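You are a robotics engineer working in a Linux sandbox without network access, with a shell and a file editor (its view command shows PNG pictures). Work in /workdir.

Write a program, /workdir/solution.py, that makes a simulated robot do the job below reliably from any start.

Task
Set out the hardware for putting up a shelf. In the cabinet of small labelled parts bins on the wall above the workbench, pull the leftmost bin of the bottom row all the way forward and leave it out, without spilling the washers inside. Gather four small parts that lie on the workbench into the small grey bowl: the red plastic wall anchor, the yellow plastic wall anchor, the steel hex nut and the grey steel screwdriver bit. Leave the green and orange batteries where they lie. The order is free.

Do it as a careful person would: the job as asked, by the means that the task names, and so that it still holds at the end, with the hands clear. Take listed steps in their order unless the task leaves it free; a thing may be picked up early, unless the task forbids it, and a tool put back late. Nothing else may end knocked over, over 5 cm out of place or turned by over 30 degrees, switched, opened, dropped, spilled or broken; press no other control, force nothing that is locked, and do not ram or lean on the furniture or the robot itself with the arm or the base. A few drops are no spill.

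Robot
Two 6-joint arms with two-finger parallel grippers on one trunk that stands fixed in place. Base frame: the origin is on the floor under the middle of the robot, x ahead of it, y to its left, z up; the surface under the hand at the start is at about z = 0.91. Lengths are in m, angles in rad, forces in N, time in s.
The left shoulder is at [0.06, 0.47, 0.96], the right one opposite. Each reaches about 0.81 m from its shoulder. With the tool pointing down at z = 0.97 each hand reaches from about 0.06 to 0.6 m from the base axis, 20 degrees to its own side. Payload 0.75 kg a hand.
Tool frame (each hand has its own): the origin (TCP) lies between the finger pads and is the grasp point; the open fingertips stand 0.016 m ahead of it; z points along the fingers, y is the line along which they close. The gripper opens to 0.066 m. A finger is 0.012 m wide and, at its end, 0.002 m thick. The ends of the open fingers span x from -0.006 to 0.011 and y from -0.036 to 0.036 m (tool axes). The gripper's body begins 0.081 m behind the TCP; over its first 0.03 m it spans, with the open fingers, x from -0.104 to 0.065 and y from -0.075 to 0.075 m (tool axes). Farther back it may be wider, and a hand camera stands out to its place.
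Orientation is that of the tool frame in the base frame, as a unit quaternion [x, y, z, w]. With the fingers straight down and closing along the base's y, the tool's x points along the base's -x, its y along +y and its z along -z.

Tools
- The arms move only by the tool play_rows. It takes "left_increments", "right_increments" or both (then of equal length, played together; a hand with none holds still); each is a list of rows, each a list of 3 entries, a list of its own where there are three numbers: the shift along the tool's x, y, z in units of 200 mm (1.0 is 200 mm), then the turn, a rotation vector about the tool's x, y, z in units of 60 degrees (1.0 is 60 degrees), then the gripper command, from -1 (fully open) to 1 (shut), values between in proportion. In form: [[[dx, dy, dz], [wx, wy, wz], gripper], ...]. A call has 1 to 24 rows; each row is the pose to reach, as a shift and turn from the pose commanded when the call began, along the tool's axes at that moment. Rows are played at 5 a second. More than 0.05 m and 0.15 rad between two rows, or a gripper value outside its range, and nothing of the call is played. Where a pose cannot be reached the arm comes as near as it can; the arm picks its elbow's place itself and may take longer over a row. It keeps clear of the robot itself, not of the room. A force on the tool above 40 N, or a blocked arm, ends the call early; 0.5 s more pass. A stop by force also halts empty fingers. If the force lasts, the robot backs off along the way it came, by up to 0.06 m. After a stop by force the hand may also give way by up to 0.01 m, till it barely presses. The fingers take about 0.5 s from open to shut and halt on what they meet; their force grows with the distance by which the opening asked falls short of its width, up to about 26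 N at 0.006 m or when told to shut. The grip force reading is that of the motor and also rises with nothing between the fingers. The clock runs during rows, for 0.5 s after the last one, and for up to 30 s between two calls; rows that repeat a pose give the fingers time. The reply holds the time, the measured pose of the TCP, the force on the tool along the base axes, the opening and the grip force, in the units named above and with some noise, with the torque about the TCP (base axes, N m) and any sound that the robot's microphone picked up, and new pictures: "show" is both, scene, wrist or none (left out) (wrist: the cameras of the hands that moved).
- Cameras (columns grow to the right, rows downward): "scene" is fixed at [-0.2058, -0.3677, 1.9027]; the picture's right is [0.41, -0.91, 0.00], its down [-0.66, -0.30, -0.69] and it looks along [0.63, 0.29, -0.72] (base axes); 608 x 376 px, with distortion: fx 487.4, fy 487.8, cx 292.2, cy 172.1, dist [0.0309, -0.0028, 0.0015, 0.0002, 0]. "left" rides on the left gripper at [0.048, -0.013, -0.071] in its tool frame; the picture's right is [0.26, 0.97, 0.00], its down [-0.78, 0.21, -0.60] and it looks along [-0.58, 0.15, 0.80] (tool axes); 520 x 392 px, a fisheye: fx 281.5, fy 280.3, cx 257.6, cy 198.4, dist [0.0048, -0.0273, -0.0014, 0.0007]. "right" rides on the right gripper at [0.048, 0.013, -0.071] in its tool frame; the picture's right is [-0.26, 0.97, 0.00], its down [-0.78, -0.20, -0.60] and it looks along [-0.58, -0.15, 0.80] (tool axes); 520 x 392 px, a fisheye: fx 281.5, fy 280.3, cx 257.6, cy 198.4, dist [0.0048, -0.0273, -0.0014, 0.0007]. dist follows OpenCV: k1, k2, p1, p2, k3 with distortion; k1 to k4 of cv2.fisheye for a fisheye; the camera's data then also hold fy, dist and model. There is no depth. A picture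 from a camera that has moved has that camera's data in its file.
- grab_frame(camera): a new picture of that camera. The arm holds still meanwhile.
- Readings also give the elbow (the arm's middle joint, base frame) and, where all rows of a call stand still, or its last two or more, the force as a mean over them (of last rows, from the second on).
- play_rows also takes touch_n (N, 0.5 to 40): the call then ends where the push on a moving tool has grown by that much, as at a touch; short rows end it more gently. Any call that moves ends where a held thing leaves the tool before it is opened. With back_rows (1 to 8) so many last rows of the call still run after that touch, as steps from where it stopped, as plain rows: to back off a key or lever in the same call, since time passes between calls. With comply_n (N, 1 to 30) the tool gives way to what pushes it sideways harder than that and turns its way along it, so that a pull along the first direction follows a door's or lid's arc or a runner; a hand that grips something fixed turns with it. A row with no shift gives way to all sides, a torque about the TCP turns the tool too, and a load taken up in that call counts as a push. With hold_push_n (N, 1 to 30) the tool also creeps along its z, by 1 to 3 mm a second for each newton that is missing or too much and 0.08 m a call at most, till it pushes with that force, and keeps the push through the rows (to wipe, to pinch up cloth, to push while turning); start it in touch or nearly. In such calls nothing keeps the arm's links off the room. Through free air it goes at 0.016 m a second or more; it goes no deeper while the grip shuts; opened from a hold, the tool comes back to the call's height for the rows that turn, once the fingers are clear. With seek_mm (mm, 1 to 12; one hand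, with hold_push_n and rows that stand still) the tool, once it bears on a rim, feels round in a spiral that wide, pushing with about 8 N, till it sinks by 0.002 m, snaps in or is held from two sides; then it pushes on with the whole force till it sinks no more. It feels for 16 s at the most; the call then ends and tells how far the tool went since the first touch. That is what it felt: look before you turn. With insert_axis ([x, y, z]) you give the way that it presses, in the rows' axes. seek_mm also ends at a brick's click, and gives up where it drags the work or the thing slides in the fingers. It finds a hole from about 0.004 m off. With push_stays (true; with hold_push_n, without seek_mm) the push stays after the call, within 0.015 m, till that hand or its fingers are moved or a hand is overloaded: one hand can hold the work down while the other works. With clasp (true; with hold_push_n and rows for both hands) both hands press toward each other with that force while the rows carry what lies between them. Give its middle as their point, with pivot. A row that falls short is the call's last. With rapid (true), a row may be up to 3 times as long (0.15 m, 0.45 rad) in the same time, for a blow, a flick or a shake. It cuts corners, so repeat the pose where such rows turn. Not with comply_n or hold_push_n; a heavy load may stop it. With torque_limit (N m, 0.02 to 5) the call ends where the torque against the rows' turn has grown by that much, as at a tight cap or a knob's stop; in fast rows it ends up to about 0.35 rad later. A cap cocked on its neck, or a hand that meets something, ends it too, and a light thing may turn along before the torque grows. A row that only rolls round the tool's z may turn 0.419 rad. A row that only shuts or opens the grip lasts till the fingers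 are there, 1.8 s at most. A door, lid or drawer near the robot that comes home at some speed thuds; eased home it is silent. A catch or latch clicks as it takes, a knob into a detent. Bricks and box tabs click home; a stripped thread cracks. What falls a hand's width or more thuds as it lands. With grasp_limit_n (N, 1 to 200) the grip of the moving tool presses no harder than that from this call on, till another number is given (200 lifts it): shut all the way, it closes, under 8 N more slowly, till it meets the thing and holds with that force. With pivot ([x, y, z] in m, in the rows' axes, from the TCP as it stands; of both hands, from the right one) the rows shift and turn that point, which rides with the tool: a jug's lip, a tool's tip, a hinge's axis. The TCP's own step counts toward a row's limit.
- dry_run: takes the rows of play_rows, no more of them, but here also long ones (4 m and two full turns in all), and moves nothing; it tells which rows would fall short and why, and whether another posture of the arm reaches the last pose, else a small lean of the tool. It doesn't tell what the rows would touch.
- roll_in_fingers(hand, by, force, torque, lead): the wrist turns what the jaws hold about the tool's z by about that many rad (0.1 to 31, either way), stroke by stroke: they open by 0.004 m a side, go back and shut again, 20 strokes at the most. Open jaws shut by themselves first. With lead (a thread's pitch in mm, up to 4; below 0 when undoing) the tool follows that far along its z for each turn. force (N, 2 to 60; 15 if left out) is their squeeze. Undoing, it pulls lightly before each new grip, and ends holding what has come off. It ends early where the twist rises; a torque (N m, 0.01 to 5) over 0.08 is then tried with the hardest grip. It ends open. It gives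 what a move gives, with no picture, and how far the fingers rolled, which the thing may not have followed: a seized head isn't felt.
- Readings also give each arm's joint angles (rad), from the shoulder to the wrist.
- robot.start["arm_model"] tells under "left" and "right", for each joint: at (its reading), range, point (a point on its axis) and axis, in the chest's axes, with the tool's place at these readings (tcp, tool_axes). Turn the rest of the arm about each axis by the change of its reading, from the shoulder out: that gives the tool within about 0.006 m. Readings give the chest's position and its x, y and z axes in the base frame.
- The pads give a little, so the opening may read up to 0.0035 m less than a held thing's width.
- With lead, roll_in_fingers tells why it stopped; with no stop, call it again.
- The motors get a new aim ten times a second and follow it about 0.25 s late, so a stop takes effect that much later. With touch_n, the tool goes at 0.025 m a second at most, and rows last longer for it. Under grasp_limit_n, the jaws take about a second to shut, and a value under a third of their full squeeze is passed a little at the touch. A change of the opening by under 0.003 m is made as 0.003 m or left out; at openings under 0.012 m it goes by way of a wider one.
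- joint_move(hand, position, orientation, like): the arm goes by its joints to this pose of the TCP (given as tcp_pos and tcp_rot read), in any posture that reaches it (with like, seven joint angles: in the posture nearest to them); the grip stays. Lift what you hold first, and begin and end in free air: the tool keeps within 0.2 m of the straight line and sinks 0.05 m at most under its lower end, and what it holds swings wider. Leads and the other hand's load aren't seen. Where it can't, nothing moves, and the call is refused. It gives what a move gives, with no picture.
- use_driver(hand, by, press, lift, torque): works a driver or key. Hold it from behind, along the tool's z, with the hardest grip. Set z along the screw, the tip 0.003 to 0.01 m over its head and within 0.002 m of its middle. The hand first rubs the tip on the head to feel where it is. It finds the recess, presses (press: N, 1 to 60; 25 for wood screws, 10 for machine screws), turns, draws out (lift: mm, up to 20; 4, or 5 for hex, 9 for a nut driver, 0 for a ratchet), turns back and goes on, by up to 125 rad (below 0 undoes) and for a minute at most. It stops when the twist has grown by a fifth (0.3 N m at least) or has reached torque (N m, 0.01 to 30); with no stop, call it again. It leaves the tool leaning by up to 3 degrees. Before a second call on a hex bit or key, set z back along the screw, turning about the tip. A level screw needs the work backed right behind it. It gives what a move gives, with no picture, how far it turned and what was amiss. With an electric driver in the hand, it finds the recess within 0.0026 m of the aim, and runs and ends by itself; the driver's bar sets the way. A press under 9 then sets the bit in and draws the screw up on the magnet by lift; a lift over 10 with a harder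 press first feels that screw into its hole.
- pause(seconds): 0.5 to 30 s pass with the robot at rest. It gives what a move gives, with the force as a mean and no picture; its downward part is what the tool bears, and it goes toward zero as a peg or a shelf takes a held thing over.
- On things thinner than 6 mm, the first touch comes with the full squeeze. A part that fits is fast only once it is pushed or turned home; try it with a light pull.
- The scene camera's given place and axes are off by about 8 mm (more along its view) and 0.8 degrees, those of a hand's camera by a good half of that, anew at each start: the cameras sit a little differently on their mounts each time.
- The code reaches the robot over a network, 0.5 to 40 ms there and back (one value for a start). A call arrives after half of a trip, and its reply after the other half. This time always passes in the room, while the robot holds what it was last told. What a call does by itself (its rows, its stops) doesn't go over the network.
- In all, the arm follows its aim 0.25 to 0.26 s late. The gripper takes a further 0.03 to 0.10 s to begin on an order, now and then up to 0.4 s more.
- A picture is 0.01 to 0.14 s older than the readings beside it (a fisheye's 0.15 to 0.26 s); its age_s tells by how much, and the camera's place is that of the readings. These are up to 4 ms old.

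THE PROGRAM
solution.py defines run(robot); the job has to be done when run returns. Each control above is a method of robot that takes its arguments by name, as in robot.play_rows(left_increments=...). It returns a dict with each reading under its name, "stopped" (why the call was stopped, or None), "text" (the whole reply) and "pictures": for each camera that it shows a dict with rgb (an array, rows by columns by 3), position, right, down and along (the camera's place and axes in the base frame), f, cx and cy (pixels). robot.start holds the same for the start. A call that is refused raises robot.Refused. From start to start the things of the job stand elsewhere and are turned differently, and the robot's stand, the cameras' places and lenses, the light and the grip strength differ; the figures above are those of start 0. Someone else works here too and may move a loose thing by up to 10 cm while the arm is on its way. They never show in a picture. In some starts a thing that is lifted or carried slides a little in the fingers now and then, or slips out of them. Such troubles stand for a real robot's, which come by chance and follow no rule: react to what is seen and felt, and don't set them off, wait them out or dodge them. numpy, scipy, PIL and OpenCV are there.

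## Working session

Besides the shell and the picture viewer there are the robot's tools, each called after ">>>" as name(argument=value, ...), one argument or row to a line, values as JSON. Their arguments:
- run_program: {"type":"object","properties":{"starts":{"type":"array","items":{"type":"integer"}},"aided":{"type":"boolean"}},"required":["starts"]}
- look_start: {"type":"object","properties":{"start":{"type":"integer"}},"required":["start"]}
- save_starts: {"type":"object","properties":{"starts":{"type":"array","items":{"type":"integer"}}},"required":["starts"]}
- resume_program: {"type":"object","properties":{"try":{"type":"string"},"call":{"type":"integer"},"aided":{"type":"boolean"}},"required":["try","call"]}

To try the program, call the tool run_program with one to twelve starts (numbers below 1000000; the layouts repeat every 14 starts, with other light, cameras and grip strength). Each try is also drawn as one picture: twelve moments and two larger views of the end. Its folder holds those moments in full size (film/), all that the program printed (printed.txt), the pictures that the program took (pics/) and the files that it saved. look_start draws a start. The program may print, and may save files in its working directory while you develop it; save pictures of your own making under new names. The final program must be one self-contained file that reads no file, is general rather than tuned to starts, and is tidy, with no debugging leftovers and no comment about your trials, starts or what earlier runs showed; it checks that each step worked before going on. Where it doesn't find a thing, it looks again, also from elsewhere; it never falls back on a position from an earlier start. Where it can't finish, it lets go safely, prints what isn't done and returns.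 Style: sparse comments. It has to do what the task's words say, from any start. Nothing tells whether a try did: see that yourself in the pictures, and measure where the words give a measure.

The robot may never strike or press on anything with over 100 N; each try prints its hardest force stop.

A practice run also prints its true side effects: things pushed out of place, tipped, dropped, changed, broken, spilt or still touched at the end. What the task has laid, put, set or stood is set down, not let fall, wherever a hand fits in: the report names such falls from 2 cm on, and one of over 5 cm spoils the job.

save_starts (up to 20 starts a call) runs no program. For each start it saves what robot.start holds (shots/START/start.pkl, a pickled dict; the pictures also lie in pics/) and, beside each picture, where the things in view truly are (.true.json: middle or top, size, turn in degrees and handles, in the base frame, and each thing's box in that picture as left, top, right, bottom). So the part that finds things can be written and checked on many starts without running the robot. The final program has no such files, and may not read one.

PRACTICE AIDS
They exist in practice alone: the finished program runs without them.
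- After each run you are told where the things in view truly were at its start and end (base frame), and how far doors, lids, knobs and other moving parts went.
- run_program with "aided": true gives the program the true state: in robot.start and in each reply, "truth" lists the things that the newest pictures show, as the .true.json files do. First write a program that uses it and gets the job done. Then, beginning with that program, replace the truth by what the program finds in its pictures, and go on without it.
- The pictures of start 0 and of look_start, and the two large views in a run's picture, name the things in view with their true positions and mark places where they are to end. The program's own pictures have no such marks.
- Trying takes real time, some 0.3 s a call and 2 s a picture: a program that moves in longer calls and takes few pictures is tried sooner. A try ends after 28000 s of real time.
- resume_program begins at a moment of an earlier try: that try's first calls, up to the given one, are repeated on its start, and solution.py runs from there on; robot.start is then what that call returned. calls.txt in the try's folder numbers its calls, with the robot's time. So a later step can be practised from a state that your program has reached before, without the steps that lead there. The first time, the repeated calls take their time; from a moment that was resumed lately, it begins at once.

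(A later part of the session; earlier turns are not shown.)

>>> run_program(
  starts=[4100,4101,4102,4103,4104,4105,4106],
  aided=false,
)

```text
start 4100: the program ran to its end; ended at 273 s after 192 calls; force stops 0; side effects: none; picture: runs/033_start4100/film.png
truly, at the start (base frame, m): grommets drawer middle [0.826, -0.474, 1.146], slid to 0.0 (shut 0.0, open 0.09); wall anchor middle [0.345, 0.063, 0.914], turned -100.0 degrees; small bowl middle [0.329, -0.049, 0.937], turned -91.0 degrees; wall anchor middle [0.417, 0.315, 0.914], turned -102.0 degrees; hex nut middle [0.288, -0.327, 0.914], turned 98.0 degrees; driver bit middle [0.318, -0.271, 0.914], turned 168.0 degrees; dehydrator dial middle [0.528, 0.58, 1.12], turned to 0.0 degrees (shut 0.0, open 120.0); left bracket screw head middle [0.38, -0.65, 0.97], turned to 0.0 degrees (shut 0.0, open 360.0); middle bracket screw head middle [0.38, -0.71, 0.97], turned to 0.0 degrees (shut 0.0, open 360.0); empty can middle [0.635, -0.51, 0.975], turned 30.0 degrees; empty can middle [0.635, -0.42, 0.975], turned -110.0 degrees; AA battery middle [0.508, -0.231, 0.917], turned -16.0 degrees; AA battery middle [0.471, -0.18, 0.917], turned -66.0 degrees; top drying tray middle [0.642, 0.68, 1.029], slid to 0.0 (shut 0.0, open 0.2); recycling crate middle [0.68, -0.51, 0.97], turned -90.0 degrees; middle drying tray middle [0.642, 0.68, 0.967], slid to 0.0 (shut 0.0, open 0.2)
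truly, at the end (base frame, m): grommets drawer middle [0.736, -0.474, 1.146], slid to 0.09 (shut 0.0, open 0.09); wall anchor middle [0.324, -0.047, 0.927], turned -157.0 degrees; small bowl middle [0.329, -0.049, 0.937], turned -91.0 degrees; wall anchor middle [0.339, -0.04, 0.928], turned -155.0 degrees; hex nut middle [0.342, -0.059, 0.921], turned 148.0 degrees; driver bit middle [0.323, -0.049, 0.92], turned 148.0 degrees; dehydrator dial middle [0.528, 0.58, 1.12], turned to 0.0 degrees (shut 0.0, open 120.0); left bracket screw head middle [0.38, -0.65, 0.97], turned to 0.0 degrees (shut 0.0, open 360.0); middle bracket screw head middle [0.38, -0.71, 0.97], turned to 0.0 degrees (shut 0.0, open 360.0); middle bracket screw middle [0.38, -0.71, 0.96], slid to 0.0 (shut 0.0, open 0.016); empty can middle [0.635, -0.51, 0.975], turned 30.0 degrees; empty can middle [0.635, -0.42, 0.975], turned -110.0 degrees; AA battery middle [0.508, -0.231, 0.917], turned -16.0 degrees; AA battery middle [0.471, -0.18, 0.917], turned -66.0 degrees; top drying tray middle [0.642, 0.68, 1.029], slid to 0.0 (shut 0.0, open 0.2); recycling crate middle [0.68, -0.51, 0.97], turned -90.0 degrees
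truly, parts that move: grommets drawer slides from 0 (shut) to 90 (open) mm: 0 at the start, 0 to 90 on the way, 90 at the end; dehydrator dial turns from 0 (shut) to 120 (open) degrees: 0 at the start, 0 to 0 on the way, 0 at the end; left bracket screw head turns from 0 (shut) to 360 (open) degrees: 0 at the start, 0 to 0 on the way, 0 at the end; middle bracket screw head turns from 0 (shut) to 360 (open) degrees: 0 at the start, 0 to 0 on the way, 0 at the end; top drying tray slides from 0 (shut) to 200 (open) mm: 0 at the start, 0 to 0 on the way, 0 at the end; middle drying tray slides from 0 (shut) to 200 (open) mm: 0 at the start, 0 to 0 on the way, 0 at the end; right bracket screw head turns from 0 (shut) to 360 (open) degrees: 0 at the start, 0 to 0 on the way, 0 at the end; test key slides from 0 (shut) to 2 (open) mm: -0 at the start, -0 to -0 on the way, -0 at the end
Done: the four parts are in the bowl and the bin is out.

start 4101: the program ran to its end; ended at 319 s after 237 calls; force stops 0; side effects: none; picture: runs/033_start4101/film.png
truly, at the start (base frame, m): grommets drawer middle [0.826, -0.574, 1.146], slid to 0.0 (shut 0.0, open 0.09); wall anchor middle [0.372, -0.007, 0.914], turned -94.0 degrees; small bowl middle [0.376, -0.16, 0.937], turned 167.0 degrees; wall anchor middle [0.353, 0.219, 0.914], turned -55.0 degrees; hex nut middle [0.357, -0.287, 0.914], turned 117.0 degrees; driver bit middle [0.411, -0.269, 0.914], turned 138.0 degrees; dehydrator dial middle [0.528, 0.48, 1.12], turned to 0.0 degrees (shut 0.0, open 120.0); left bracket screw head middle [0.38, -0.75, 0.97], turned to 0.0 degrees (shut 0.0, open 360.0); AA battery middle [0.471, -0.28, 0.917], turned -66.0 degrees; top drying tray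 middle [0.642, 0.58, 1.029], slid to 0.0 (shut 0.0, open 0.2); empty can middle [0.635, -0.52, 0.975], turned -110.0 degrees; middle bracket screw head middle [0.38, -0.81, 0.97], turned to 0.0 degrees (shut 0.0, open 360.0); AA battery middle [0.519, -0.241, 0.917], turned 147.0 degrees; middle drying tray middle [0.642, 0.58, 0.967], slid to 0.0 (shut 0.0, open 0.2); empty can middle [0.635, -0.61, 0.975], turned 30.0 degrees; food dehydrator middle [0.685, 0.58, 1.01], turned -90.0 degrees
truly, at the end (base frame, m): grommets drawer middle [0.736, -0.574, 1.146], slid to 0.09 (shut 0.0, open 0.09); wall anchor middle [0.38, -0.168, 0.929], turned -41.0 degrees; small bowl middle [0.376, -0.16, 0.937], turned 167.0 degrees; wall anchor middle [0.373, -0.16, 0.929], turned 140.0 degrees; hex nut middle [0.379, -0.168, 0.921], turned 136.0 degrees; driver bit middle [0.369, -0.155, 0.92], turned 137.0 degrees; dehydrator dial middle [0.528, 0.48, 1.12], turned to 0.0 degrees (shut 0.0, open 120.0); left bracket screw head middle [0.38, -0.75, 0.97], turned to 0.0 degrees (shut 0.0, open 360.0); AA battery middle [0.471, -0.28, 0.917], turned -66.0 degrees; top drying tray middle [0.642, 0.58, 1.029], slid to 0.0 (shut 0.0, open 0.2); empty can middle [0.635, -0.52, 0.975], turned -110.0 degrees; middle bracket screw head middle [0.38, -0.81, 0.97], turned to 0.0 degrees (shut 0.0, open 360.0); middle drying tray middle [0.642, 0.58, 0.967], slid to 0.0 (shut 0.0, open 0.2); AA battery middle [0.519, -0.241, 0.917], turned 147.0 degrees; empty can middle [0.635, -0.61, 0.975], turned 30.0 degrees; food dehydrator middle [0.685, 0.58, 1.01], turned -90.0 degrees
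truly, parts that move: grommets drawer slides from 0 (shut) to 90 (open) mm: 0 at the start, 0 to 90 on the way, 90 at the end; dehydrator dial turns from 0 (shut) to 120 (open) degrees: 0 at the start, 0 to 0 on the way, 0 at the end; left bracket screw head turns from 0 (shut) to 360 (open) degrees: 0 at the start, 0 to 0 on the way, 0 at the end; top drying tray slides from 0 (shut) to 200 (open) mm: 0 at the start, 0 to 0 on the way, 0 at the end; middle bracket screw head turns from 0 (shut) to 360 (open) degrees: 0 at the start, 0 to 0 on the way, 0 at the end; middle drying tray slides from 0 (shut) to 200 (open) mm: 0 at the start, 0 to 0 on the way, 0 at the end; test key slides from 0 (shut) to 2 (open) mm: -0 at the start, -0 to -0 on the way, -0 at the end; workbench top drawer slides from 0 (shut) to 420 (open) mm: 0 at the start, 0 to 0 on the way, 0 at the end
Done: the four parts are in the bowl and the bin is out.

start 4102: the program ran to its end; ended at 275 s after 204 calls; force stops 0; side effects: none; picture: runs/033_start4102/film.png
truly, at the start (base frame, m): grommets drawer middle [0.826, -0.474, 1.146], slid to 0.0 (shut 0.0, open 0.09); wall anchor middle [0.274, 0.031, 0.914], turned 142.0 degrees; small bowl middle [0.381, -0.07, 0.937], turned -175.0 degrees; wall anchor middle [0.291, 0.177, 0.914], turned -153.0 degrees; hex nut middle [0.469, -0.23, 0.914], turned -4.0 degrees; driver bit middle [0.362, -0.185, 0.914], turned -83.0 degrees; dehydrator dial middle [0.528, 0.58, 1.12], turned to 0.0 degrees (shut 0.0, open 120.0); middle bracket screw head middle [0.38, -0.71, 0.97], turned to 0.0 degrees (shut 0.0, open 360.0); empty can middle [0.635, -0.51, 0.975], turned 30.0 degrees; empty can middle [0.635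, -0.42, 0.975], turned -110.0 degrees; AA battery middle [0.508, -0.231, 0.917], turned -16.0 degrees; AA battery middle [0.471, -0.18, 0.917], turned -66.0 degrees; top drying tray middle [0.642, 0.68, 1.029], slid to 0.0 (shut 0.0, open 0.2); recycling crate middle [0.68, -0.51, 0.97], turned -90.0 degrees; middle drying tray middle [0.642, 0.68, 0.967], slid to 0.0 (shut 0.0, open 0.2)
truly, at the end (base frame, m): grommets drawer middle [0.736, -0.474, 1.146], slid to 0.09 (shut 0.0, open 0.09); wall anchor middle [0.377, -0.072, 0.925], turned -164.0 degrees; small bowl middle [0.381, -0.07, 0.937], turned -175.0 degrees; wall anchor middle [0.391, -0.053, 0.926], turned -38.0 degrees; hex nut middle [0.397, -0.085, 0.921], turned 16.0 degrees; driver bit middle [0.373, -0.066, 0.92], turned -39.0 degrees; dehydrator dial middle [0.528, 0.58, 1.12], turned to 0.0 degrees (shut 0.0, open 120.0); left bracket screw head middle [0.38, -0.65, 0.97], turned to 0.0 degrees (shut 0.0, open 360.0); left bracket screw middle [0.38, -0.65, 0.96], slid to 0.0 (shut 0.0, open 0.016); middle bracket screw head middle [0.38, -0.71, 0.97], turned to 0.0 degrees (shut 0.0, open 360.0); middle bracket screw middle [0.38, -0.71, 0.96], slid to 0.0 (shut 0.0, open 0.016); empty can middle [0.635, -0.51, 0.975], turned 30.0 degrees; empty can middle [0.635, -0.42, 0.975], turned -110.0 degrees; AA battery middle [0.508, -0.231, 0.917], turned -16.0 degrees; top drying tray middle [0.642, 0.68, 1.029], slid to 0.0 (shut 0.0, open 0.2); AA battery middle [0.471, -0.18, 0.917], turned -66.0 degrees
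truly, parts that move: grommets drawer slides from 0 (shut) to 90 (open) mm: 0 at the start, 0 to 90 on the way, 90 at the end; dehydrator dial turns from 0 (shut) to 120 (open) degrees: 0 at the start, 0 to 0 on the way, 0 at the end; middle bracket screw head turns from 0 (shut) to 360 (open) degrees: 0 at the start, 0 to 0 on the way, 0 at the end; top drying tray slides from 0 (shut) to 200 (open) mm: 0 at the start, 0 to 0 on the way, 0 at the end; middle drying tray slides from 0 (shut) to 200 (open) mm: 0 at the start, 0 to 0 on the way, 0 at the end; test key slides from 0 (shut) to 2 (open) mm: -0 at the start, -0 to -0 on the way, -0 at the end; left bracket screw head turns from 0 (shut) to 360 (open) degrees: 0 at the start, 0 to 0 on the way, 0 at the end; left bracket screw slides from 0 (shut) to 16 (open) mm: 0 at the start, 0 to 0 on the way, 0 at the end
Done: the four parts are in the bowl and the bin is out.

start 4103: the program ran to its end; ended at 279 s after 201 calls; force stops 0; side effects: none; picture: runs/033_start4103/film.png
truly, at the start (base frame, m): grommets drawer middle [0.826, -0.474, 1.146], slid to 0.0 (shut 0.0, open 0.09); wall anchor middle [0.319, 0.082, 0.914], turned -43.0 degrees; small bowl middle [0.312, -0.062, 0.937], turned -173.0 degrees; wall anchor middle [0.344, 0.297, 0.914], turned 47.0 degrees; hex nut middle [0.309, -0.239, 0.914], turned 97.0 degrees; driver bit middle [0.299, -0.3, 0.914], turned 49.0 degrees; dehydrator dial middle [0.528, 0.58, 1.12], turned to 0.0 degrees (shut 0.0, open 120.0); right bracket screw head middle [0.38, -0.77, 0.954], turned to 0.0 degrees (shut 0.0, open 360.0); empty can middle [0.635, -0.51, 0.975], turned 30.0 degrees; empty can middle [0.635, -0.42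, 0.975], turned -110.0 degrees; AA battery middle [0.508, -0.231, 0.917], turned -16.0 degrees; AA battery middle [0.471, -0.18, 0.917], turned -66.0 degrees; top drying tray middle [0.642, 0.68, 1.029], slid to 0.0 (shut 0.0, open 0.2); recycling crate middle [0.68, -0.51, 0.97], turned -90.0 degrees; middle drying tray middle [0.642, 0.68, 0.967], slid to 0.0 (shut 0.0, open 0.2)
truly, at the end (base frame, m): grommets drawer middle [0.736, -0.474, 1.146], slid to 0.09 (shut 0.0, open 0.09); wall anchor middle [0.301, -0.069, 0.925], turned 22.0 degrees; small bowl middle [0.312, -0.062, 0.937], turned -173.0 degrees; wall anchor middle [0.314, -0.055, 0.928], turned 25.0 degrees; hex nut middle [0.323, -0.071, 0.921], turned 87.0 degrees; driver bit middle [0.299, -0.054, 0.92], turned 148.0 degrees; dehydrator dial middle [0.528, 0.58, 1.12], turned to 0.0 degrees (shut 0.0, open 120.0); left bracket screw head middle [0.38, -0.65, 0.97], turned to 0.0 degrees (shut 0.0, open 360.0); left bracket screw middle [0.38, -0.65, 0.96], slid to 0.0 (shut 0.0, open 0.016); right bracket screw head middle [0.38, -0.77, 0.954], turned to 0.0 degrees (shut 0.0, open 360.0); empty can middle [0.635, -0.51, 0.975], turned 30.0 degrees; empty can middle [0.635, -0.42, 0.975], turned -110.0 degrees; AA battery middle [0.508, -0.231, 0.917], turned -16.0 degrees; top drying tray middle [0.642, 0.68, 1.029], slid to 0.0 (shut 0.0, open 0.2); AA battery middle [0.471, -0.18, 0.917], turned -66.0 degrees; recycling crate middle [0.68, -0.51, 0.97], turned -90.0 degrees
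truly, parts that move: grommets drawer slides from 0 (shut) to 90 (open) mm: 0 at the start, 0 to 90 on the way, 90 at the end; dehydrator dial turns from 0 (shut) to 120 (open) degrees: 0 at the start, 0 to 0 on the way, 0 at the end; right bracket screw head turns from 0 (shut) to 360 (open) degrees: 0 at the start, 0 to 0 on the way, 0 at the end; top drying tray slides from 0 (shut) to 200 (open) mm: 0 at the start, 0 to 0 on the way, 0 at the end; middle drying tray slides from 0 (shut) to 200 (open) mm: 0 at the start, 0 to 0 on the way, 0 at the end; left bracket screw head turns from 0 (shut) to 360 (open) degrees: 0 at the start, 0 to 0 on the way, 0 at the end; test key slides from 0 (shut) to 2 (open) mm: -0 at the start, -0 to -0 on the way, -0 at the end; left bracket screw slides from 0 (shut) to 16 (open) mm: 0 at the start, 0 to 0 on the way, 0 at the end
Done: the four parts are in the bowl and the bin is out.

start 4104: the program ran to its end; ended at 273 s after 202 calls; force stops 0; side effects: none; picture: runs/033_start4104/film.png
truly, at the start (base frame, m): grommets drawer middle [0.826, -0.474, 1.146], slid to 0.0 (shut 0.0, open 0.09); wall anchor middle [0.274, 0.105, 0.914], turned 176.0 degrees; small bowl middle [0.369, -0.036, 0.937], turned -48.0 degrees; wall anchor middle [0.428, 0.236, 0.914], turned 12.0 degrees; hex nut middle [0.272, -0.419, 0.914], turned 149.0 degrees; driver bit middle [0.275, -0.317, 0.914], turned -9.0 degrees; dehydrator dial middle [0.528, 0.58, 1.12], turned to 0.0 degrees (shut 0.0, open 120.0); left bracket screw head middle [0.38, -0.65, 0.97], turned to 0.0 degrees (shut 0.0, open 360.0); middle bracket screw head middle [0.38, -0.71, 0.97], turned to 0.0 degrees (shut 0.0, open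 360.0); empty can middle [0.635, -0.51, 0.975], turned 30.0 degrees; empty can middle [0.635, -0.42, 0.975], turned -110.0 degrees; AA battery middle [0.508, -0.231, 0.917], turned -16.0 degrees; AA battery middle [0.471, -0.18, 0.917], turned -66.0 degrees; top drying tray middle [0.642, 0.68, 1.029], slid to 0.0 (shut 0.0, open 0.2); recycling crate middle [0.68, -0.51, 0.97], turned -90.0 degrees; middle drying tray middle [0.642, 0.68, 0.967], slid to 0.0 (shut 0.0, open 0.2)
truly, at the end (base frame, m): grommets drawer middle [0.736, -0.474, 1.146], slid to 0.09 (shut 0.0, open 0.09); wall anchor middle [0.36, -0.038, 0.926], turned -171.0 degrees; small bowl middle [0.369, -0.036, 0.937], turned -48.0 degrees; wall anchor middle [0.372, -0.025, 0.928], turned 27.0 degrees; hex nut middle [0.378, -0.045, 0.921], turned -132.0 degrees; driver bit middle [0.359, -0.031, 0.92], turned -36.0 degrees; dehydrator dial middle [0.528, 0.58, 1.12], turned to 0.0 degrees (shut 0.0, open 120.0); left bracket screw head middle [0.38, -0.65, 0.97], turned to 0.0 degrees (shut 0.0, open 360.0); middle bracket screw head middle [0.38, -0.71, 0.97], turned to 0.0 degrees (shut 0.0, open 360.0); right bracket screw head middle [0.38, -0.77, 0.954], turned to 0.0 degrees (shut 0.0, open 360.0); empty can middle [0.635, -0.51, 0.975], turned 30.0 degrees; empty can middle [0.635, -0.42, 0.975], turned -110.0 degrees; AA battery middle [0.508, -0.231, 0.917], turned -16.0 degrees; top drying tray middle [0.642, 0.68, 1.029], slid to 0.0 (shut 0.0, open 0.2); AA battery middle [0.471, -0.18, 0.917], turned -66.0 degrees; recycling crate middle [0.68, -0.51, 0.97], turned -90.0 degrees
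truly, parts that move: grommets drawer slides from 0 (shut) to 90 (open) mm: 0 at the start, 0 to 90 on the way, 90 at the end; dehydrator dial turns from 0 (shut) to 120 (open) degrees: 0 at the start, 0 to 0 on the way, 0 at the end; left bracket screw head turns from 0 (shut) to 360 (open) degrees: 0 at the start, 0 to 0 on the way, 0 at the end; middle bracket screw head turns from 0 (shut) to 360 (open) degrees: 0 at the start, 0 to 0 on the way, 0 at the end; top drying tray slides from 0 (shut) to 200 (open) mm: 0 at the start, 0 to 0 on the way, 0 at the end; middle drying tray slides from 0 (shut) to 200 (open) mm: 0 at the start, 0 to 0 on the way, 0 at the end; right bracket screw head turns from 0 (shut) to 360 (open) degrees: 0 at the start, 0 to 0 on the way, 0 at the end; test key slides from 0 (shut) to 2 (open) mm: -0 at the start, -0 to -0 on the way, -0 at the end
Done: the four parts are in the bowl and the bin is out.

start 4105: the program ran to its end; ended at 279 s after 206 calls; force stops 0; side effects: none; picture: runs/033_start4105/film.png
truly, at the start (base frame, m): grommets drawer middle [0.826, -0.424, 1.146], slid to 0.0 (shut 0.0, open 0.09); wall anchor middle [0.465, 0.106, 0.914], turned 135.0 degrees; small bowl middle [0.396, -0.022, 0.937], turned -1.0 degrees; wall anchor middle [0.445, 0.338, 0.914], turned 23.0 degrees; hex nut middle [0.379, -0.237, 0.914], turned 32.0 degrees; driver bit middle [0.274, -0.028, 0.914], turned 159.0 degrees; dehydrator dial middle [0.528, 0.63, 1.12], turned to 0.0 degrees (shut 0.0, open 120.0); empty can middle [0.635, -0.46, 0.975], turned 30.0 degrees; empty can middle [0.635, -0.37, 0.975], turned -110.0 degrees; spare drill battery middle [0.495, 0.18, 0.934], turned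 -85.0 degrees; AA battery middle [0.508, -0.181, 0.917], turned -16.0 degrees; recycling crate middle [0.68, -0.46, 0.97], turned -90.0 degrees; top drying tray middle [0.642, 0.73, 1.029], slid to 0.0 (shut 0.0, open 0.2); AA battery middle [0.471, -0.13, 0.917], turned -66.0 degrees
truly, at the end (base frame, m): grommets drawer middle [0.736, -0.424, 1.146], slid to 0.09 (shut 0.0, open 0.09); wall anchor middle [0.38, -0.023, 0.925], turned -136.0 degrees; small bowl middle [0.396, -0.022, 0.937], turned -1.0 degrees; wall anchor middle [0.397, -0.02, 0.928], turned 37.0 degrees; hex nut middle [0.403, -0.03, 0.921], turned 74.0 degrees; driver bit middle [0.392, -0.019, 0.92], turned 141.0 degrees; left bracket screw head middle [0.38, -0.6, 0.97], turned to 0.0 degrees (shut 0.0, open 360.0); left bracket screw middle [0.38, -0.6, 0.96], slid to 0.0 (shut 0.0, open 0.016); dehydrator dial middle [0.528, 0.63, 1.12], turned to 0.0 degrees (shut 0.0, open 120.0); middle bracket screw head middle [0.38, -0.66, 0.97], turned to 0.0 degrees (shut 0.0, open 360.0); empty can middle [0.635, -0.46, 0.975], turned 30.0 degrees; empty can middle [0.635, -0.37, 0.975], turned -110.0 degrees; flat washer middle [0.709, -0.424, 1.134], turned -180.0 degrees; spare drill battery middle [0.495, 0.18, 0.934], turned -85.0 degrees; AA battery middle [0.508, -0.181, 0.917], turned -16.0 degrees; recycling crate middle [0.68, -0.46, 0.97], turned -90.0 degrees
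truly, parts that move: grommets drawer slides from 0 (shut) to 90 (open) mm: 0 at the start, 0 to 90 on the way, 90 at the end; dehydrator dial turns from 0 (shut) to 120 (open) degrees: 0 at the start, 0 to 0 on the way, 0 at the end; top drying tray slides from 0 (shut) to 200 (open) mm: 0 at the start, 0 to 0 on the way, 0 at the end; paint cupboard drawer slides from 0 (shut) to 420 (open) mm: 0 at the start, 0 to 0 on the way, 0 at the end; test key slides from 0 (shut) to 2 (open) mm: -0 at the start, -0 to -0 on the way, -0 at the end; left bracket screw slides from 0 (shut) to 16 (open) mm: 0 at the start, 0 to 0 on the way, 0 at the end; workbench top drawer slides from 0 (shut) to 420 (open) mm: 0 at the start, 0 to 0 on the way, 0 at the end; left bracket screw head turns from 0 (shut) to 360 (open) degrees: 0 at the start, 0 to 0 on the way, 0 at the end
Done: the four parts are in the bowl and the bin is out.

start 4106: the program ran to its end; ended at 274 s after 197 calls; force stops 0; side effects: none; picture: runs/033_start4106/film.png
truly, at the start (base frame, m): grommets drawer middle [0.826, -0.474, 1.146], slid to 0.0 (shut 0.0, open 0.09); wall anchor middle [0.364, 0.077, 0.914], turned 175.0 degrees; small bowl middle [0.328, -0.04, 0.937], turned 24.0 degrees; wall anchor middle [0.357, 0.291, 0.914], turned -152.0 degrees; hex nut middle [0.391, -0.207, 0.914], turned -82.0 degrees; driver bit middle [0.342, -0.345, 0.914], turned -149.0 degrees; dehydrator dial middle [0.528, 0.58, 1.12], turned to 0.0 degrees (shut 0.0, open 120.0); left bracket screw head middle [0.38, -0.65, 0.97], turned to 0.0 degrees (shut 0.0, open 360.0); middle bracket screw head middle [0.38, -0.71, 0.97], turned to 0.0 degrees (shut 0.0, open 360.0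); right bracket screw head middle [0.38, -0.77, 0.954], turned to 0.0 degrees (shut 0.0, open 360.0); empty can middle [0.635, -0.51, 0.975], turned 30.0 degrees; empty can middle [0.635, -0.42, 0.975], turned -110.0 degrees; AA battery middle [0.471, -0.18, 0.917], turned -66.0 degrees; top drying tray middle [0.642, 0.68, 1.029], slid to 0.0 (shut 0.0, open 0.2); recycling crate middle [0.68, -0.51, 0.97], turned -90.0 degrees; middle drying tray middle [0.642, 0.68, 0.967], slid to 0.0 (shut 0.0, open 0.2)
truly, at the end (base frame, m): grommets drawer middle [0.736, -0.474, 1.146], slid to 0.09 (shut 0.0, open 0.09); wall anchor middle [0.317, -0.042, 0.927], turned -141.0 degrees; small bowl middle [0.328, -0.04, 0.937], turned 24.0 degrees; wall anchor middle [0.337, -0.03, 0.928], turned -154.0 degrees; hex nut middle [0.335, -0.047, 0.921], turned -88.0 degrees; driver bit middle [0.321, -0.038, 0.92], turned -30.0 degrees; dehydrator dial middle [0.528, 0.58, 1.12], turned to 0.0 degrees (shut 0.0, open 120.0); left bracket screw head middle [0.38, -0.65, 0.97], turned to 0.0 degrees (shut 0.0, open 360.0); middle bracket screw head middle [0.38, -0.71, 0.97], turned to 0.0 degrees (shut 0.0, open 360.0); right bracket screw head middle [0.38, -0.77, 0.954], turned to 0.0 degrees (shut 0.0, open 360.0); empty can middle [0.635, -0.51, 0.975], turned 30.0 degrees; empty can middle [0.635, -0.42, 0.975], turned -110.0 degrees; AA battery middle [0.471, -0.18, 0.917], turned -66.0 degrees; top drying tray middle [0.642, 0.68, 1.029], slid to 0.0 (shut 0.0, open 0.2); recycling crate middle [0.68, -0.51, 0.97], turned -90.0 degrees; middle drying tray middle [0.642, 0.68, 0.967], slid to 0.0 (shut 0.0, open 0.2)
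truly, parts that move: grommets drawer slides from 0 (shut) to 90 (open) mm: 0 at the start, 0 to 90 on the way, 90 at the end; dehydrator dial turns from 0 (shut) to 120 (open) degrees: 0 at the start, 0 to 0 on the way, 0 at the end; left bracket screw head turns from 0 (shut) to 360 (open) degrees: 0 at the start, 0 to 0 on the way, 0 at the end; middle bracket screw head turns from 0 (shut) to 360 (open) degrees: 0 at the start, 0 to 0 on the way, 0 at the end; right bracket screw head turns from 0 (shut) to 360 (open) degrees: 0 at the start, 0 to 0 on the way, 0 at the end; top drying tray slides from 0 (shut) to 200 (open) mm: 0 at the start, 0 to 0 on the way, 0 at the end; middle drying tray slides from 0 (shut) to 200 (open) mm: 0 at the start, 0 to 0 on the way, 0 at the end; test key slides from 0 (shut) to 2 (open) mm: -0 at the start, -0 to -0 on the way, -0 at the end
Done: the four parts are in the bowl and the bin is out.
```

>>> run_program(
  starts=[4107,4108,4109,4110,4111,4112,4113],
  aided=false,
)

```text
start 4107: the program ran to its end; ended at 281 s after 208 calls; force stops 0; side effects: none; picture: runs/034_start4107/film.png
truly, at the start (base frame, m): grommets drawer middle [0.826, -0.474, 1.146], slid to 0.0 (shut 0.0, open 0.09); wall anchor middle [0.278, 0.089, 0.914], turned -80.0 degrees; small bowl middle [0.36, -0.029, 0.937], turned 77.0 degrees; wall anchor middle [0.399, 0.227, 0.914], turned -8.0 degrees; hex nut middle [0.377, -0.24, 0.914], turned 119.0 degrees; driver bit middle [0.306, -0.235, 0.914], turned -103.0 degrees; dehydrator dial middle [0.528, 0.58, 1.12], turned to 0.0 degrees (shut 0.0, open 120.0); left bracket screw head middle [0.38, -0.65, 0.97], turned to 0.0 degrees (shut 0.0,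 open 360.0); middle bracket screw head middle [0.38, -0.71, 0.97], turned to 0.0 degrees (shut 0.0, open 360.0); right bracket screw head middle [0.38, -0.77, 0.954], turned to 0.0 degrees (shut 0.0, open 360.0); empty can middle [0.635, -0.51, 0.975], turned 30.0 degrees; empty can middle [0.635, -0.42, 0.975], turned -110.0 degrees; AA battery middle [0.508, -0.231, 0.917], turned -16.0 degrees; AA battery middle [0.471, -0.18, 0.917], turned -66.0 degrees; top drying tray middle [0.642, 0.68, 1.029], slid to 0.0 (shut 0.0, open 0.2); recycling crate middle [0.68, -0.51, 0.97], turned -90.0 degrees
truly, at the end (base frame, m): grommets drawer middle [0.736, -0.474, 1.146], slid to 0.09 (shut 0.0, open 0.09); wall anchor middle [0.354, -0.028, 0.929], turned -139.0 degrees; small bowl middle [0.36, -0.029, 0.937], turned 77.0 degrees; wall anchor middle [0.369, -0.018, 0.925], turned 48.0 degrees; hex nut middle [0.36, -0.038, 0.921], turned 115.0 degrees; driver bit middle [0.35, -0.029, 0.921], turned -36.0 degrees; dehydrator dial middle [0.528, 0.58, 1.12], turned to 0.0 degrees (shut 0.0, open 120.0); left bracket screw head middle [0.38, -0.65, 0.97], turned to 0.0 degrees (shut 0.0, open 360.0); middle bracket screw head middle [0.38, -0.71, 0.97], turned to 0.0 degrees (shut 0.0, open 360.0); right bracket screw head middle [0.38, -0.77, 0.954], turned to 0.0 degrees (shut 0.0, open 360.0); empty can middle [0.635, -0.51, 0.975], turned 30.0 degrees; empty can middle [0.635, -0.42, 0.975], turned -110.0 degrees; AA battery middle [0.508, -0.231, 0.917], turned -16.0 degrees; top drying tray middle [0.642, 0.68, 1.029], slid to 0.0 (shut 0.0, open 0.2); AA battery middle [0.471, -0.18, 0.917], turned -66.0 degrees; middle drying tray middle [0.642, 0.68, 0.967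], slid to 0.0 (shut 0.0, open 0.2)
truly, parts that move: grommets drawer slides from 0 (shut) to 90 (open) mm: 0 at the start, 0 to 90 on the way, 90 at the end; dehydrator dial turns from 0 (shut) to 120 (open) degrees: 0 at the start, 0 to 0 on the way, 0 at the end; left bracket screw head turns from 0 (shut) to 360 (open) degrees: 0 at the start, 0 to 0 on the way, 0 at the end; middle bracket screw head turns from 0 (shut) to 360 (open) degrees: 0 at the start, 0 to 0 on the way, 0 at the end; right bracket screw head turns from 0 (shut) to 360 (open) degrees: 0 at the start, 0 to 0 on the way, 0 at the end; top drying tray slides from 0 (shut) to 200 (open) mm: 0 at the start, 0 to 0 on the way, 0 at the end; test key slides from 0 (shut) to 2 (open) mm: -0 at the start, -0 to -0 on the way, -0 at the end; left bracket screw slides from 0 (shut) to 16 (open) mm: 0 at the start, 0 to 0 on the way, 0 at the end
Done: the four parts are in the bowl and the bin is out.

start 4108: the program ran to its end; ended at 365 s after 278 calls; force stops 1, the hardest at 40 N; side effects: none; picture: runs/034_start4108/film.png
truly, at the start (base frame, m): grommets drawer middle [0.826, -0.574, 1.146], slid to 0.0 (shut 0.0, open 0.09); wall anchor middle [0.402, 0.01, 0.914], turned -105.0 degrees; small bowl middle [0.364, -0.116, 0.937], turned -83.0 degrees; wall anchor middle [0.382, 0.101, 0.914], turned 137.0 degrees; hex nut middle [0.378, -0.43, 0.914], turned -85.0 degrees; driver bit middle [0.393, -0.218, 0.914], turned -99.0 degrees; dehydrator dial middle [0.528, 0.48, 1.12], turned to 0.0 degrees (shut 0.0, open 120.0); left bracket screw head middle [0.38, -0.75, 0.97], turned to 0.0 degrees (shut 0.0, open 360.0); AA battery middle [0.508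, -0.331, 0.917], turned -16.0 degrees; AA battery middle [0.471, -0.28, 0.917], turned -66.0 degrees; top drying tray middle [0.642, 0.58, 1.029], slid to 0.0 (shut 0.0, open 0.2); empty can middle [0.635, -0.52, 0.975], turned -110.0 degrees; AA battery middle [0.519, -0.241, 0.917], turned 147.0 degrees; empty can middle [0.635, -0.61, 0.975], turned 30.0 degrees; middle drying tray middle [0.642, 0.58, 0.967], slid to 0.0 (shut 0.0, open 0.2); food dehydrator middle [0.685, 0.58, 1.01], turned -90.0 degrees
truly, at the end (base frame, m): grommets drawer middle [0.736, -0.574, 1.146], slid to 0.09 (shut 0.0, open 0.09); wall anchor middle [0.347, -0.107, 0.925], turned -163.0 degrees; small bowl middle [0.362, -0.114, 0.937], turned -79.0 degrees; wall anchor middle [0.364, -0.1, 0.927], turned -131.0 degrees; hex nut middle [0.373, -0.126, 0.921], turned -36.0 degrees; driver bit middle [0.355, -0.11, 0.92], turned -37.0 degrees; dehydrator dial middle [0.528, 0.48, 1.12], turned to 0.0 degrees (shut 0.0, open 120.0); left bracket screw head middle [0.38, -0.75, 0.97], turned to 0.0 degrees (shut 0.0, open 360.0); AA battery middle [0.508, -0.331, 0.917], turned -16.0 degrees; AA battery middle [0.471, -0.28, 0.917], turned -66.0 degrees; top drying tray middle [0.642, 0.58, 1.029], slid to 0.0 (shut 0.0, open 0.2); empty can middle [0.635, -0.52, 0.975], turned -110.0 degrees; AA battery middle [0.519, -0.241, 0.917], turned 147.0 degrees; middle drying tray middle [0.642, 0.58, 0.967], slid to 0.0 (shut 0.0, open 0.2); empty can middle [0.635, -0.61, 0.975], turned 30.0 degrees; food dehydrator middle [0.685, 0.58, 1.01], turned -90.0 degrees
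truly, parts that move: grommets drawer slides from 0 (shut) to 90 (open) mm: 0 at the start, 0 to 90 on the way, 90 at the end; dehydrator dial turns from 0 (shut) to 120 (open) degrees: 0 at the start, 0 to 0 on the way, 0 at the end; left bracket screw head turns from 0 (shut) to 360 (open) degrees: 0 at the start, 0 to 0 on the way, 0 at the end; top drying tray slides from 0 (shut) to 200 (open) mm: 0 at the start, 0 to 0 on the way, 0 at the end; middle drying tray slides from 0 (shut) to 200 (open) mm: 0 at the start, 0 to 0 on the way, 0 at the end; bottom drying tray slides from 0 (shut) to 200 (open) mm: 0 at the start, 0 to 0 on the way, 0 at the end; test key slides from 0 (shut) to 2 (open) mm: -0 at the start, -0 to -0 on the way, -0 at the end; workbench top drawer slides from 0 (shut) to 420 (open) mm: 0 at the start, 0 to 0 on the way, 0 at the end
Done: the four parts are in the bowl and the bin is out.

start 4109: the program ran to its end; ended at 273 s after 204 calls; force stops 0; side effects: none; picture: runs/034_start4109/film.png
truly, at the start (base frame, m): grommets drawer middle [0.826, -0.474, 1.146], slid to 0.0 (shut 0.0, open 0.09); wall anchor middle [0.308, 0.105, 0.914], turned 168.0 degrees; small bowl middle [0.327, -0.097, 0.937], turned 1.0 degrees; wall anchor middle [0.397, 0.181, 0.914], turned 103.0 degrees; hex nut middle [0.38, -0.198, 0.914], turned 75.0 degrees; driver bit middle [0.282, -0.241, 0.914], turned 176.0 degrees; dehydrator dial middle [0.528, 0.58, 1.12], turned to 0.0 degrees (shut 0.0, open 120.0); left bracket screw head middle [0.38, -0.65, 0.97], turned to 0.0 degrees (shut 0.0, open 360.0); middle bracket screw head middle [0.38, -0.71, 0.97], turned to 0.0 degrees (shut 0.0, open 360.0); right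 bracket screw head middle [0.38, -0.77, 0.954], turned to 0.0 degrees (shut 0.0, open 360.0); empty can middle [0.635, -0.51, 0.975], turned 30.0 degrees; empty can middle [0.635, -0.42, 0.975], turned -110.0 degrees; AA battery middle [0.508, -0.231, 0.917], turned -16.0 degrees; AA battery middle [0.471, -0.18, 0.917], turned -66.0 degrees; top drying tray middle [0.642, 0.68, 1.029], slid to 0.0 (shut 0.0, open 0.2); recycling crate middle [0.68, -0.51, 0.97], turned -90.0 degrees
truly, at the end (base frame, m): grommets drawer middle [0.736, -0.474, 1.146], slid to 0.09 (shut 0.0, open 0.09); wall anchor middle [0.322, -0.099, 0.921], turned -180.0 degrees; small bowl middle [0.328, -0.097, 0.937], turned 3.0 degrees; wall anchor middle [0.343, -0.082, 0.921], turned 125.0 degrees; hex nut middle [0.34, -0.105, 0.921], turned 89.0 degrees; driver bit middle [0.31, -0.089, 0.92], turned -4.0 degrees; dehydrator dial middle [0.528, 0.58, 1.12], turned to 0.0 degrees (shut 0.0, open 120.0); left bracket screw head middle [0.38, -0.65, 0.97], turned to 0.0 degrees (shut 0.0, open 360.0); middle bracket screw head middle [0.38, -0.71, 0.97], turned to 0.0 degrees (shut 0.0, open 360.0); right bracket screw head middle [0.38, -0.77, 0.954], turned to 0.0 degrees (shut 0.0, open 360.0); empty can middle [0.635, -0.51, 0.975], turned 30.0 degrees; empty can middle [0.635, -0.42, 0.975], turned -110.0 degrees; AA battery middle [0.508, -0.231, 0.917], turned -16.0 degrees; AA battery middle [0.471, -0.18, 0.917], turned -66.0 degrees; top drying tray middle [0.642, 0.68, 1.029], slid to 0.0 (shut 0.0, open 0.2); recycling crate middle [0.68, -0.51, 0.97], turned -90.0 degrees
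truly, parts that move: grommets drawer slides from 0 (shut) to 90 (open) mm: 0 at the start, 0 to 90 on the way, 90 at the end; dehydrator dial turns from 0 (shut) to 120 (open) degrees: 0 at the start, 0 to 0 on the way, 0 at the end; left bracket screw head turns from 0 (shut) to 360 (open) degrees: 0 at the start, 0 to 0 on the way, 0 at the end; middle bracket screw head turns from 0 (shut) to 360 (open) degrees: 0 at the start, 0 to 0 on the way, 0 at the end; right bracket screw head turns from 0 (shut) to 360 (open) degrees: 0 at the start, 0 to 0 on the way, 0 at the end; top drying tray slides from 0 (shut) to 200 (open) mm: 0 at the start, 0 to 0 on the way, 0 at the end; test key slides from 0 (shut) to 2 (open) mm: -0 at the start, -0 to -0 on the way, -0 at the end; middle drying tray slides from 0 (shut) to 200 (open) mm: 0 at the start, 0 to 0 on the way, 0 at the end
Done: the four parts are in the bowl and the bin is out.

start 4110: the program ran to its end; ended at 275 s after 203 calls; force stops 0; side effects: none; picture: runs/034_start4110/film.png
truly, at the start (base frame, m): grommets drawer middle [0.826, -0.474, 1.146], slid to 0.0 (shut 0.0, open 0.09); wall anchor middle [0.35, 0.077, 0.914], turned -162.0 degrees; small bowl middle [0.391, -0.067, 0.937], turned -17.0 degrees; wall anchor middle [0.369, 0.229, 0.914], turned 2.0 degrees; hex nut middle [0.289, -0.358, 0.914], turned -153.0 degrees; driver bit middle [0.311, -0.236, 0.914], turned -95.0 degrees; dehydrator dial middle [0.528, 0.58, 1.12], turned to 0.0 degrees (shut 0.0, open 120.0); middle bracket screw head middle [0.38, -0.71, 0.97], turned to 0.0 degrees (shut 0.0, open 360.0); empty can middle [0.635, -0.51, 0.975], turned 30.0 degrees; empty can middle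 [0.635, -0.42, 0.975], turned -110.0 degrees; AA battery middle [0.508, -0.231, 0.917], turned -16.0 degrees; AA battery middle [0.471, -0.18, 0.917], turned -66.0 degrees; top drying tray middle [0.642, 0.68, 1.029], slid to 0.0 (shut 0.0, open 0.2); recycling crate middle [0.68, -0.51, 0.97], turned -90.0 degrees; middle drying tray middle [0.642, 0.68, 0.967], slid to 0.0 (shut 0.0, open 0.2)
truly, at the end (base frame, m): grommets drawer middle [0.736, -0.474, 1.146], slid to 0.09 (shut 0.0, open 0.09); wall anchor middle [0.38, -0.06, 0.927], turned -155.0 degrees; small bowl middle [0.391, -0.067, 0.937], turned -17.0 degrees; wall anchor middle [0.402, -0.055, 0.925], turned 136.0 degrees; hex nut middle [0.394, -0.074, 0.921], turned -101.0 degrees; driver bit middle [0.381, -0.061, 0.92], turned -41.0 degrees; left bracket screw head middle [0.38, -0.65, 0.97], turned to 0.0 degrees (shut 0.0, open 360.0); middle bracket screw head middle [0.38, -0.71, 0.97], turned to 0.0 degrees (shut 0.0, open 360.0); middle bracket screw middle [0.38, -0.71, 0.96], slid to 0.0 (shut 0.0, open 0.016); right bracket screw head middle [0.38, -0.77, 0.954], turned to 0.0 degrees (shut 0.0, open 360.0); empty can middle [0.635, -0.51, 0.975], turned 30.0 degrees; empty can middle [0.635, -0.42, 0.975], turned -110.0 degrees; AA battery middle [0.508, -0.231, 0.917], turned -16.0 degrees; top drying tray middle [0.642, 0.68, 1.029], slid to 0.0 (shut 0.0, open 0.2); AA battery middle [0.471, -0.18, 0.917], turned -66.0 degrees; recycling crate middle [0.68, -0.51, 0.97], turned -90.0 degrees
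truly, parts that move: grommets drawer slides from 0 (shut) to 90 (open) mm: 0 at the start, 0 to 90 on the way, 90 at the end; dehydrator dial turns from 0 (shut) to 120 (open) degrees: 0 at the start, 0 to 0 on the way, 0 at the end; middle bracket screw head turns from 0 (shut) to 360 (open) degrees: 0 at the start, 0 to 0 on the way, 0 at the end; top drying tray slides from 0 (shut) to 200 (open) mm: 0 at the start, 0 to 0 on the way, 0 at the end; middle drying tray slides from 0 (shut) to 200 (open) mm: 0 at the start, 0 to 0 on the way, 0 at the end; right bracket screw head turns from 0 (shut) to 360 (open) degrees: 0 at the start, 0 to 0 on the way, 0 at the end; test key slides from 0 (shut) to 2 (open) mm: -0 at the start, -0 to -0 on the way, -0 at the end; left bracket screw head turns from 0 (shut) to 360 (open) degrees: 0 at the start, 0 to 0 on the way, 0 at the end
Done: the four parts are in the bowl and the bin is out.

start 4111: the program ran to its end; ended at 277 s after 202 calls; force stops 0; side effects: none; picture: runs/034_start4111/film.png
truly, at the start (base frame, m): grommets drawer middle [0.826, -0.474, 1.146], slid to 0.0 (shut 0.0, open 0.09); wall anchor middle [0.279, 0.046, 0.914], turned -48.0 degrees; small bowl middle [0.386, -0.022, 0.937], turned -22.0 degrees; wall anchor middle [0.273, 0.236, 0.914], turned 48.0 degrees; hex nut middle [0.281, -0.345, 0.914], turned 122.0 degrees; driver bit middle [0.429, -0.267, 0.914], turned 53.0 degrees; dehydrator dial middle [0.528, 0.58, 1.12], turned to 0.0 degrees (shut 0.0, open 120.0); middle bracket screw head middle [0.38, -0.71, 0.97], turned to 0.0 degrees (shut 0.0, open 360.0); empty can middle [0.635, -0.51, 0.975], turned 30.0 degrees; empty can middle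 [0.635, -0.42, 0.975], turned -110.0 degrees; AA battery middle [0.508, -0.231, 0.917], turned -16.0 degrees; AA battery middle [0.471, -0.18, 0.917], turned -66.0 degrees; top drying tray middle [0.642, 0.68, 1.029], slid to 0.0 (shut 0.0, open 0.2); recycling crate middle [0.68, -0.51, 0.97], turned -90.0 degrees; middle drying tray middle [0.642, 0.68, 0.967], slid to 0.0 (shut 0.0, open 0.2)
truly, at the end (base frame, m): grommets drawer middle [0.736, -0.474, 1.146], slid to 0.09 (shut 0.0, open 0.09); wall anchor middle [0.376, -0.024, 0.927], turned 36.0 degrees; small bowl middle [0.386, -0.022, 0.937], turned -22.0 degrees; wall anchor middle [0.392, -0.019, 0.928], turned 31.0 degrees; hex nut middle [0.395, -0.033, 0.921], turned 143.0 degrees; driver bit middle [0.378, -0.015, 0.92], turned 143.0 degrees; dehydrator dial middle [0.528, 0.58, 1.12], turned to 0.0 degrees (shut 0.0, open 120.0); left bracket screw head middle [0.38, -0.65, 0.97], turned to 0.0 degrees (shut 0.0, open 360.0); left bracket screw middle [0.38, -0.65, 0.96], slid to 0.0 (shut 0.0, open 0.016); middle bracket screw head middle [0.38, -0.71, 0.97], turned to 0.0 degrees (shut 0.0, open 360.0); middle bracket screw middle [0.38, -0.71, 0.96], slid to 0.0 (shut 0.0, open 0.016); right bracket screw head middle [0.38, -0.77, 0.954], turned to 0.0 degrees (shut 0.0, open 360.0); empty can middle [0.635, -0.51, 0.975], turned 30.0 degrees; empty can middle [0.635, -0.42, 0.975], turned -110.0 degrees; AA battery middle [0.508, -0.231, 0.917], turned -16.0 degrees; AA battery middle [0.471, -0.18, 0.917], turned -66.0 degrees
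truly, parts that move: grommets drawer slides from 0 (shut) to 90 (open) mm: 0 at the start, 0 to 90 on the way, 90 at the end; dehydrator dial turns from 0 (shut) to 120 (open) degrees: 0 at the start, 0 to 0 on the way, 0 at the end; middle bracket screw head turns from 0 (shut) to 360 (open) degrees: 0 at the start, 0 to 0 on the way, 0 at the end; top drying tray slides from 0 (shut) to 200 (open) mm: 0 at the start, 0 to 0 on the way, 0 at the end; middle drying tray slides from 0 (shut) to 200 (open) mm: 0 at the start, 0 to 0 on the way, 0 at the end; test key slides from 0 (shut) to 2 (open) mm: -0 at the start, -0 to -0 on the way, -0 at the end; left bracket screw head turns from 0 (shut) to 360 (open) degrees: 0 at the start, 0 to 0 on the way, 0 at the end; workbench top drawer slides from 0 (shut) to 420 (open) mm: 0 at the start, 0 to 0 on the way, 0 at the end
Done: the four parts are in the bowl and the bin is out.

start 4112: the program ran to its end; ended at 270 s after 200 calls; force stops 0; side effects: none; picture: runs/034_start4112/film.png
truly, at the start (base frame, m): grommets drawer middle [0.826, -0.474, 1.146], slid to 0.0 (shut 0.0, open 0.09); wall anchor middle [0.392, 0.11, 0.914], turned -149.0 degrees; small bowl middle [0.348, -0.002, 0.937], turned 75.0 degrees; wall anchor middle [0.334, 0.254, 0.914], turned -179.0 degrees; hex nut middle [0.413, -0.335, 0.914], turned 0.0 degrees; driver bit middle [0.33, -0.217, 0.914], turned 139.0 degrees; dehydrator dial middle [0.528, 0.58, 1.12], turned to 0.0 degrees (shut 0.0, open 120.0); middle bracket screw head middle [0.38, -0.71, 0.97], turned to 0.0 degrees (shut 0.0, open 360.0); empty can middle [0.635, -0.51, 0.975], turned 30.0 degrees; empty can middle [0.635, -0.42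, 0.975], turned -110.0 degrees; AA battery middle [0.508, -0.231, 0.917], turned -16.0 degrees; AA battery middle [0.471, -0.18, 0.917], turned -66.0 degrees; top drying tray middle [0.642, 0.68, 1.029], slid to 0.0 (shut 0.0, open 0.2); recycling crate middle [0.68, -0.51, 0.97], turned -90.0 degrees; middle drying tray middle [0.642, 0.68, 0.967], slid to 0.0 (shut 0.0, open 0.2); spare drill battery middle [0.495, 0.13, 0.934], turned -85.0 degrees
truly, at the end (base frame, m): grommets drawer middle [0.736, -0.474, 1.146], slid to 0.09 (shut 0.0, open 0.09); wall anchor middle [0.338, -0.008, 0.925], turned 48.0 degrees; small bowl middle [0.348, -0.002, 0.937], turned 75.0 degrees; wall anchor middle [0.356, 0.016, 0.925], turned -114.0 degrees; hex nut middle [0.36, -0.011, 0.921], turned 30.0 degrees; driver bit middle [0.337, 0.005, 0.92], turned 149.0 degrees; dehydrator dial middle [0.528, 0.58, 1.12], turned to 0.0 degrees (shut 0.0, open 120.0); left bracket screw head middle [0.38, -0.65, 0.97], turned to 0.0 degrees (shut 0.0, open 360.0); left bracket screw middle [0.38, -0.65, 0.96], slid to 0.0 (shut 0.0, open 0.016); middle bracket screw head middle [0.38, -0.71, 0.97], turned to 0.0 degrees (shut 0.0, open 360.0); middle bracket screw middle [0.38, -0.71, 0.96], slid to 0.0 (shut 0.0, open 0.016); right bracket screw head middle [0.38, -0.77, 0.954], turned to 0.0 degrees (shut 0.0, open 360.0); empty can middle [0.635, -0.51, 0.975], turned 30.0 degrees; empty can middle [0.635, -0.42, 0.975], turned -110.0 degrees; AA battery middle [0.508, -0.231, 0.917], turned -16.0 degrees; AA battery middle [0.471, -0.18, 0.917], turned -66.0 degrees
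truly, parts that move: grommets drawer slides from 0 (shut) to 90 (open) mm: 0 at the start, 0 to 90 on the way, 90 at the end; dehydrator dial turns from 0 (shut) to 120 (open) degrees: 0 at the start, 0 to 0 on the way, 0 at the end; middle bracket screw head turns from 0 (shut) to 360 (open) degrees: 0 at the start, 0 to 0 on the way, 0 at the end; top drying tray slides from 0 (shut) to 200 (open) mm: 0 at the start, 0 to 0 on the way, 0 at the end; middle drying tray slides from 0 (shut) to 200 (open) mm: 0 at the start, 0 to 0 on the way, 0 at the end; test key slides from 0 (shut) to 2 (open) mm: -0 at the start, -0 to -0 on the way, -0 at the end; left bracket screw head turns from 0 (shut) to 360 (open) degrees: 0 at the start, 0 to 0 on the way, 0 at the end; left bracket screw slides from 0 (shut) to 16 (open) mm: 0 at the start, 0 to 0 on the way, 0 at the end
Done: the four parts are in the bowl and the bin is out.

start 4113: the program ran to its end; ended at 280 s after 212 calls; force stops 0; side effects: none; picture: runs/034_start4113/film.png
truly, at the start (base frame, m): grommets drawer middle [0.826, -0.474, 1.146], slid to 0.0 (shut 0.0, open 0.09); wall anchor middle [0.289, 0.094, 0.914], turned 98.0 degrees; small bowl middle [0.368, -0.021, 0.937], turned 32.0 degrees; wall anchor middle [0.413, 0.246, 0.914], turned -149.0 degrees; hex nut middle [0.448, -0.231, 0.914], turned -33.0 degrees; driver bit middle [0.296, -0.177, 0.914], turned -89.0 degrees; dehydrator dial middle [0.528, 0.58, 1.12], turned to 0.0 degrees (shut 0.0, open 120.0); left bracket screw head middle [0.38, -0.65, 0.97], turned to 0.0 degrees (shut 0.0, open 360.0); middle bracket screw head middle [0.38, -0.71, 0.97], turned to 0.0 degrees (shut 0.0, open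 360.0); right bracket screw head middle [0.38, -0.77, 0.954], turned to 0.0 degrees (shut 0.0, open 360.0); empty can middle [0.635, -0.51, 0.975], turned 30.0 degrees; empty can middle [0.635, -0.42, 0.975], turned -110.0 degrees; AA battery middle [0.508, -0.231, 0.917], turned -16.0 degrees; AA battery middle [0.471, -0.18, 0.917], turned -66.0 degrees; top drying tray middle [0.642, 0.68, 1.029], slid to 0.0 (shut 0.0, open 0.2); recycling crate middle [0.68, -0.51, 0.97], turned -90.0 degrees
truly, at the end (base frame, m): grommets drawer middle [0.736, -0.474, 1.146], slid to 0.09 (shut 0.0, open 0.09); wall anchor middle [0.351, -0.023, 0.925], turned 27.0 degrees; small bowl middle [0.368, -0.021, 0.937], turned 33.0 degrees; wall anchor middle [0.365, -0.005, 0.925], turned 141.0 degrees; hex nut middle [0.374, -0.031, 0.921], turned 25.0 degrees; driver bit middle [0.363, -0.022, 0.92], turned -36.0 degrees; dehydrator dial middle [0.528, 0.58, 1.12], turned to 0.0 degrees (shut 0.0, open 120.0); left bracket screw head middle [0.38, -0.65, 0.97], turned to 0.0 degrees (shut 0.0, open 360.0); left bracket screw middle [0.38, -0.65, 0.96], slid to 0.0 (shut 0.0, open 0.016); middle bracket screw head middle [0.38, -0.71, 0.97], turned to 0.0 degrees (shut 0.0, open 360.0); middle bracket screw middle [0.38, -0.71, 0.96], slid to 0.0 (shut 0.0, open 0.016); right bracket screw head middle [0.38, -0.77, 0.954], turned to 0.0 degrees (shut 0.0, open 360.0); empty can middle [0.635, -0.51, 0.975], turned 30.0 degrees; empty can middle [0.635, -0.42, 0.975], turned -110.0 degrees; AA battery middle [0.508, -0.231, 0.917], turned -16.0 degrees; top drying tray middle [0.642, 0.68, 1.029], slid to 0.0 (shut 0.0, open 0.2)
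truly, parts that move: grommets drawer slides from 0 (shut) to 90 (open) mm: 0 at the start, 0 to 90 on the way, 90 at the end; dehydrator dial turns from 0 (shut) to 120 (open) degrees: 0 at the start, 0 to 0 on the way, 0 at the end; left bracket screw head turns from 0 (shut) to 360 (open) degrees: 0 at the start, 0 to 0 on the way, 0 at the end; middle bracket screw head turns from 0 (shut) to 360 (open) degrees: 0 at the start, 0 to 0 on the way, 0 at the end; right bracket screw head turns from 0 (shut) to 360 (open) degrees: 0 at the start, 0 to 0 on the way, 0 at the end; top drying tray slides from 0 (shut) to 200 (open) mm: 0 at the start, 0 to 0 on the way, 0 at the end; test key slides from 0 (shut) to 2 (open) mm: -0 at the start, -0 to -0 on the way, -0 at the end; middle drying tray slides from 0 (shut) to 200 (open) mm: 0 at the start, 0 to 0 on the way, 0 at the end
Done: the four parts are in the bowl and the bin is out.
```

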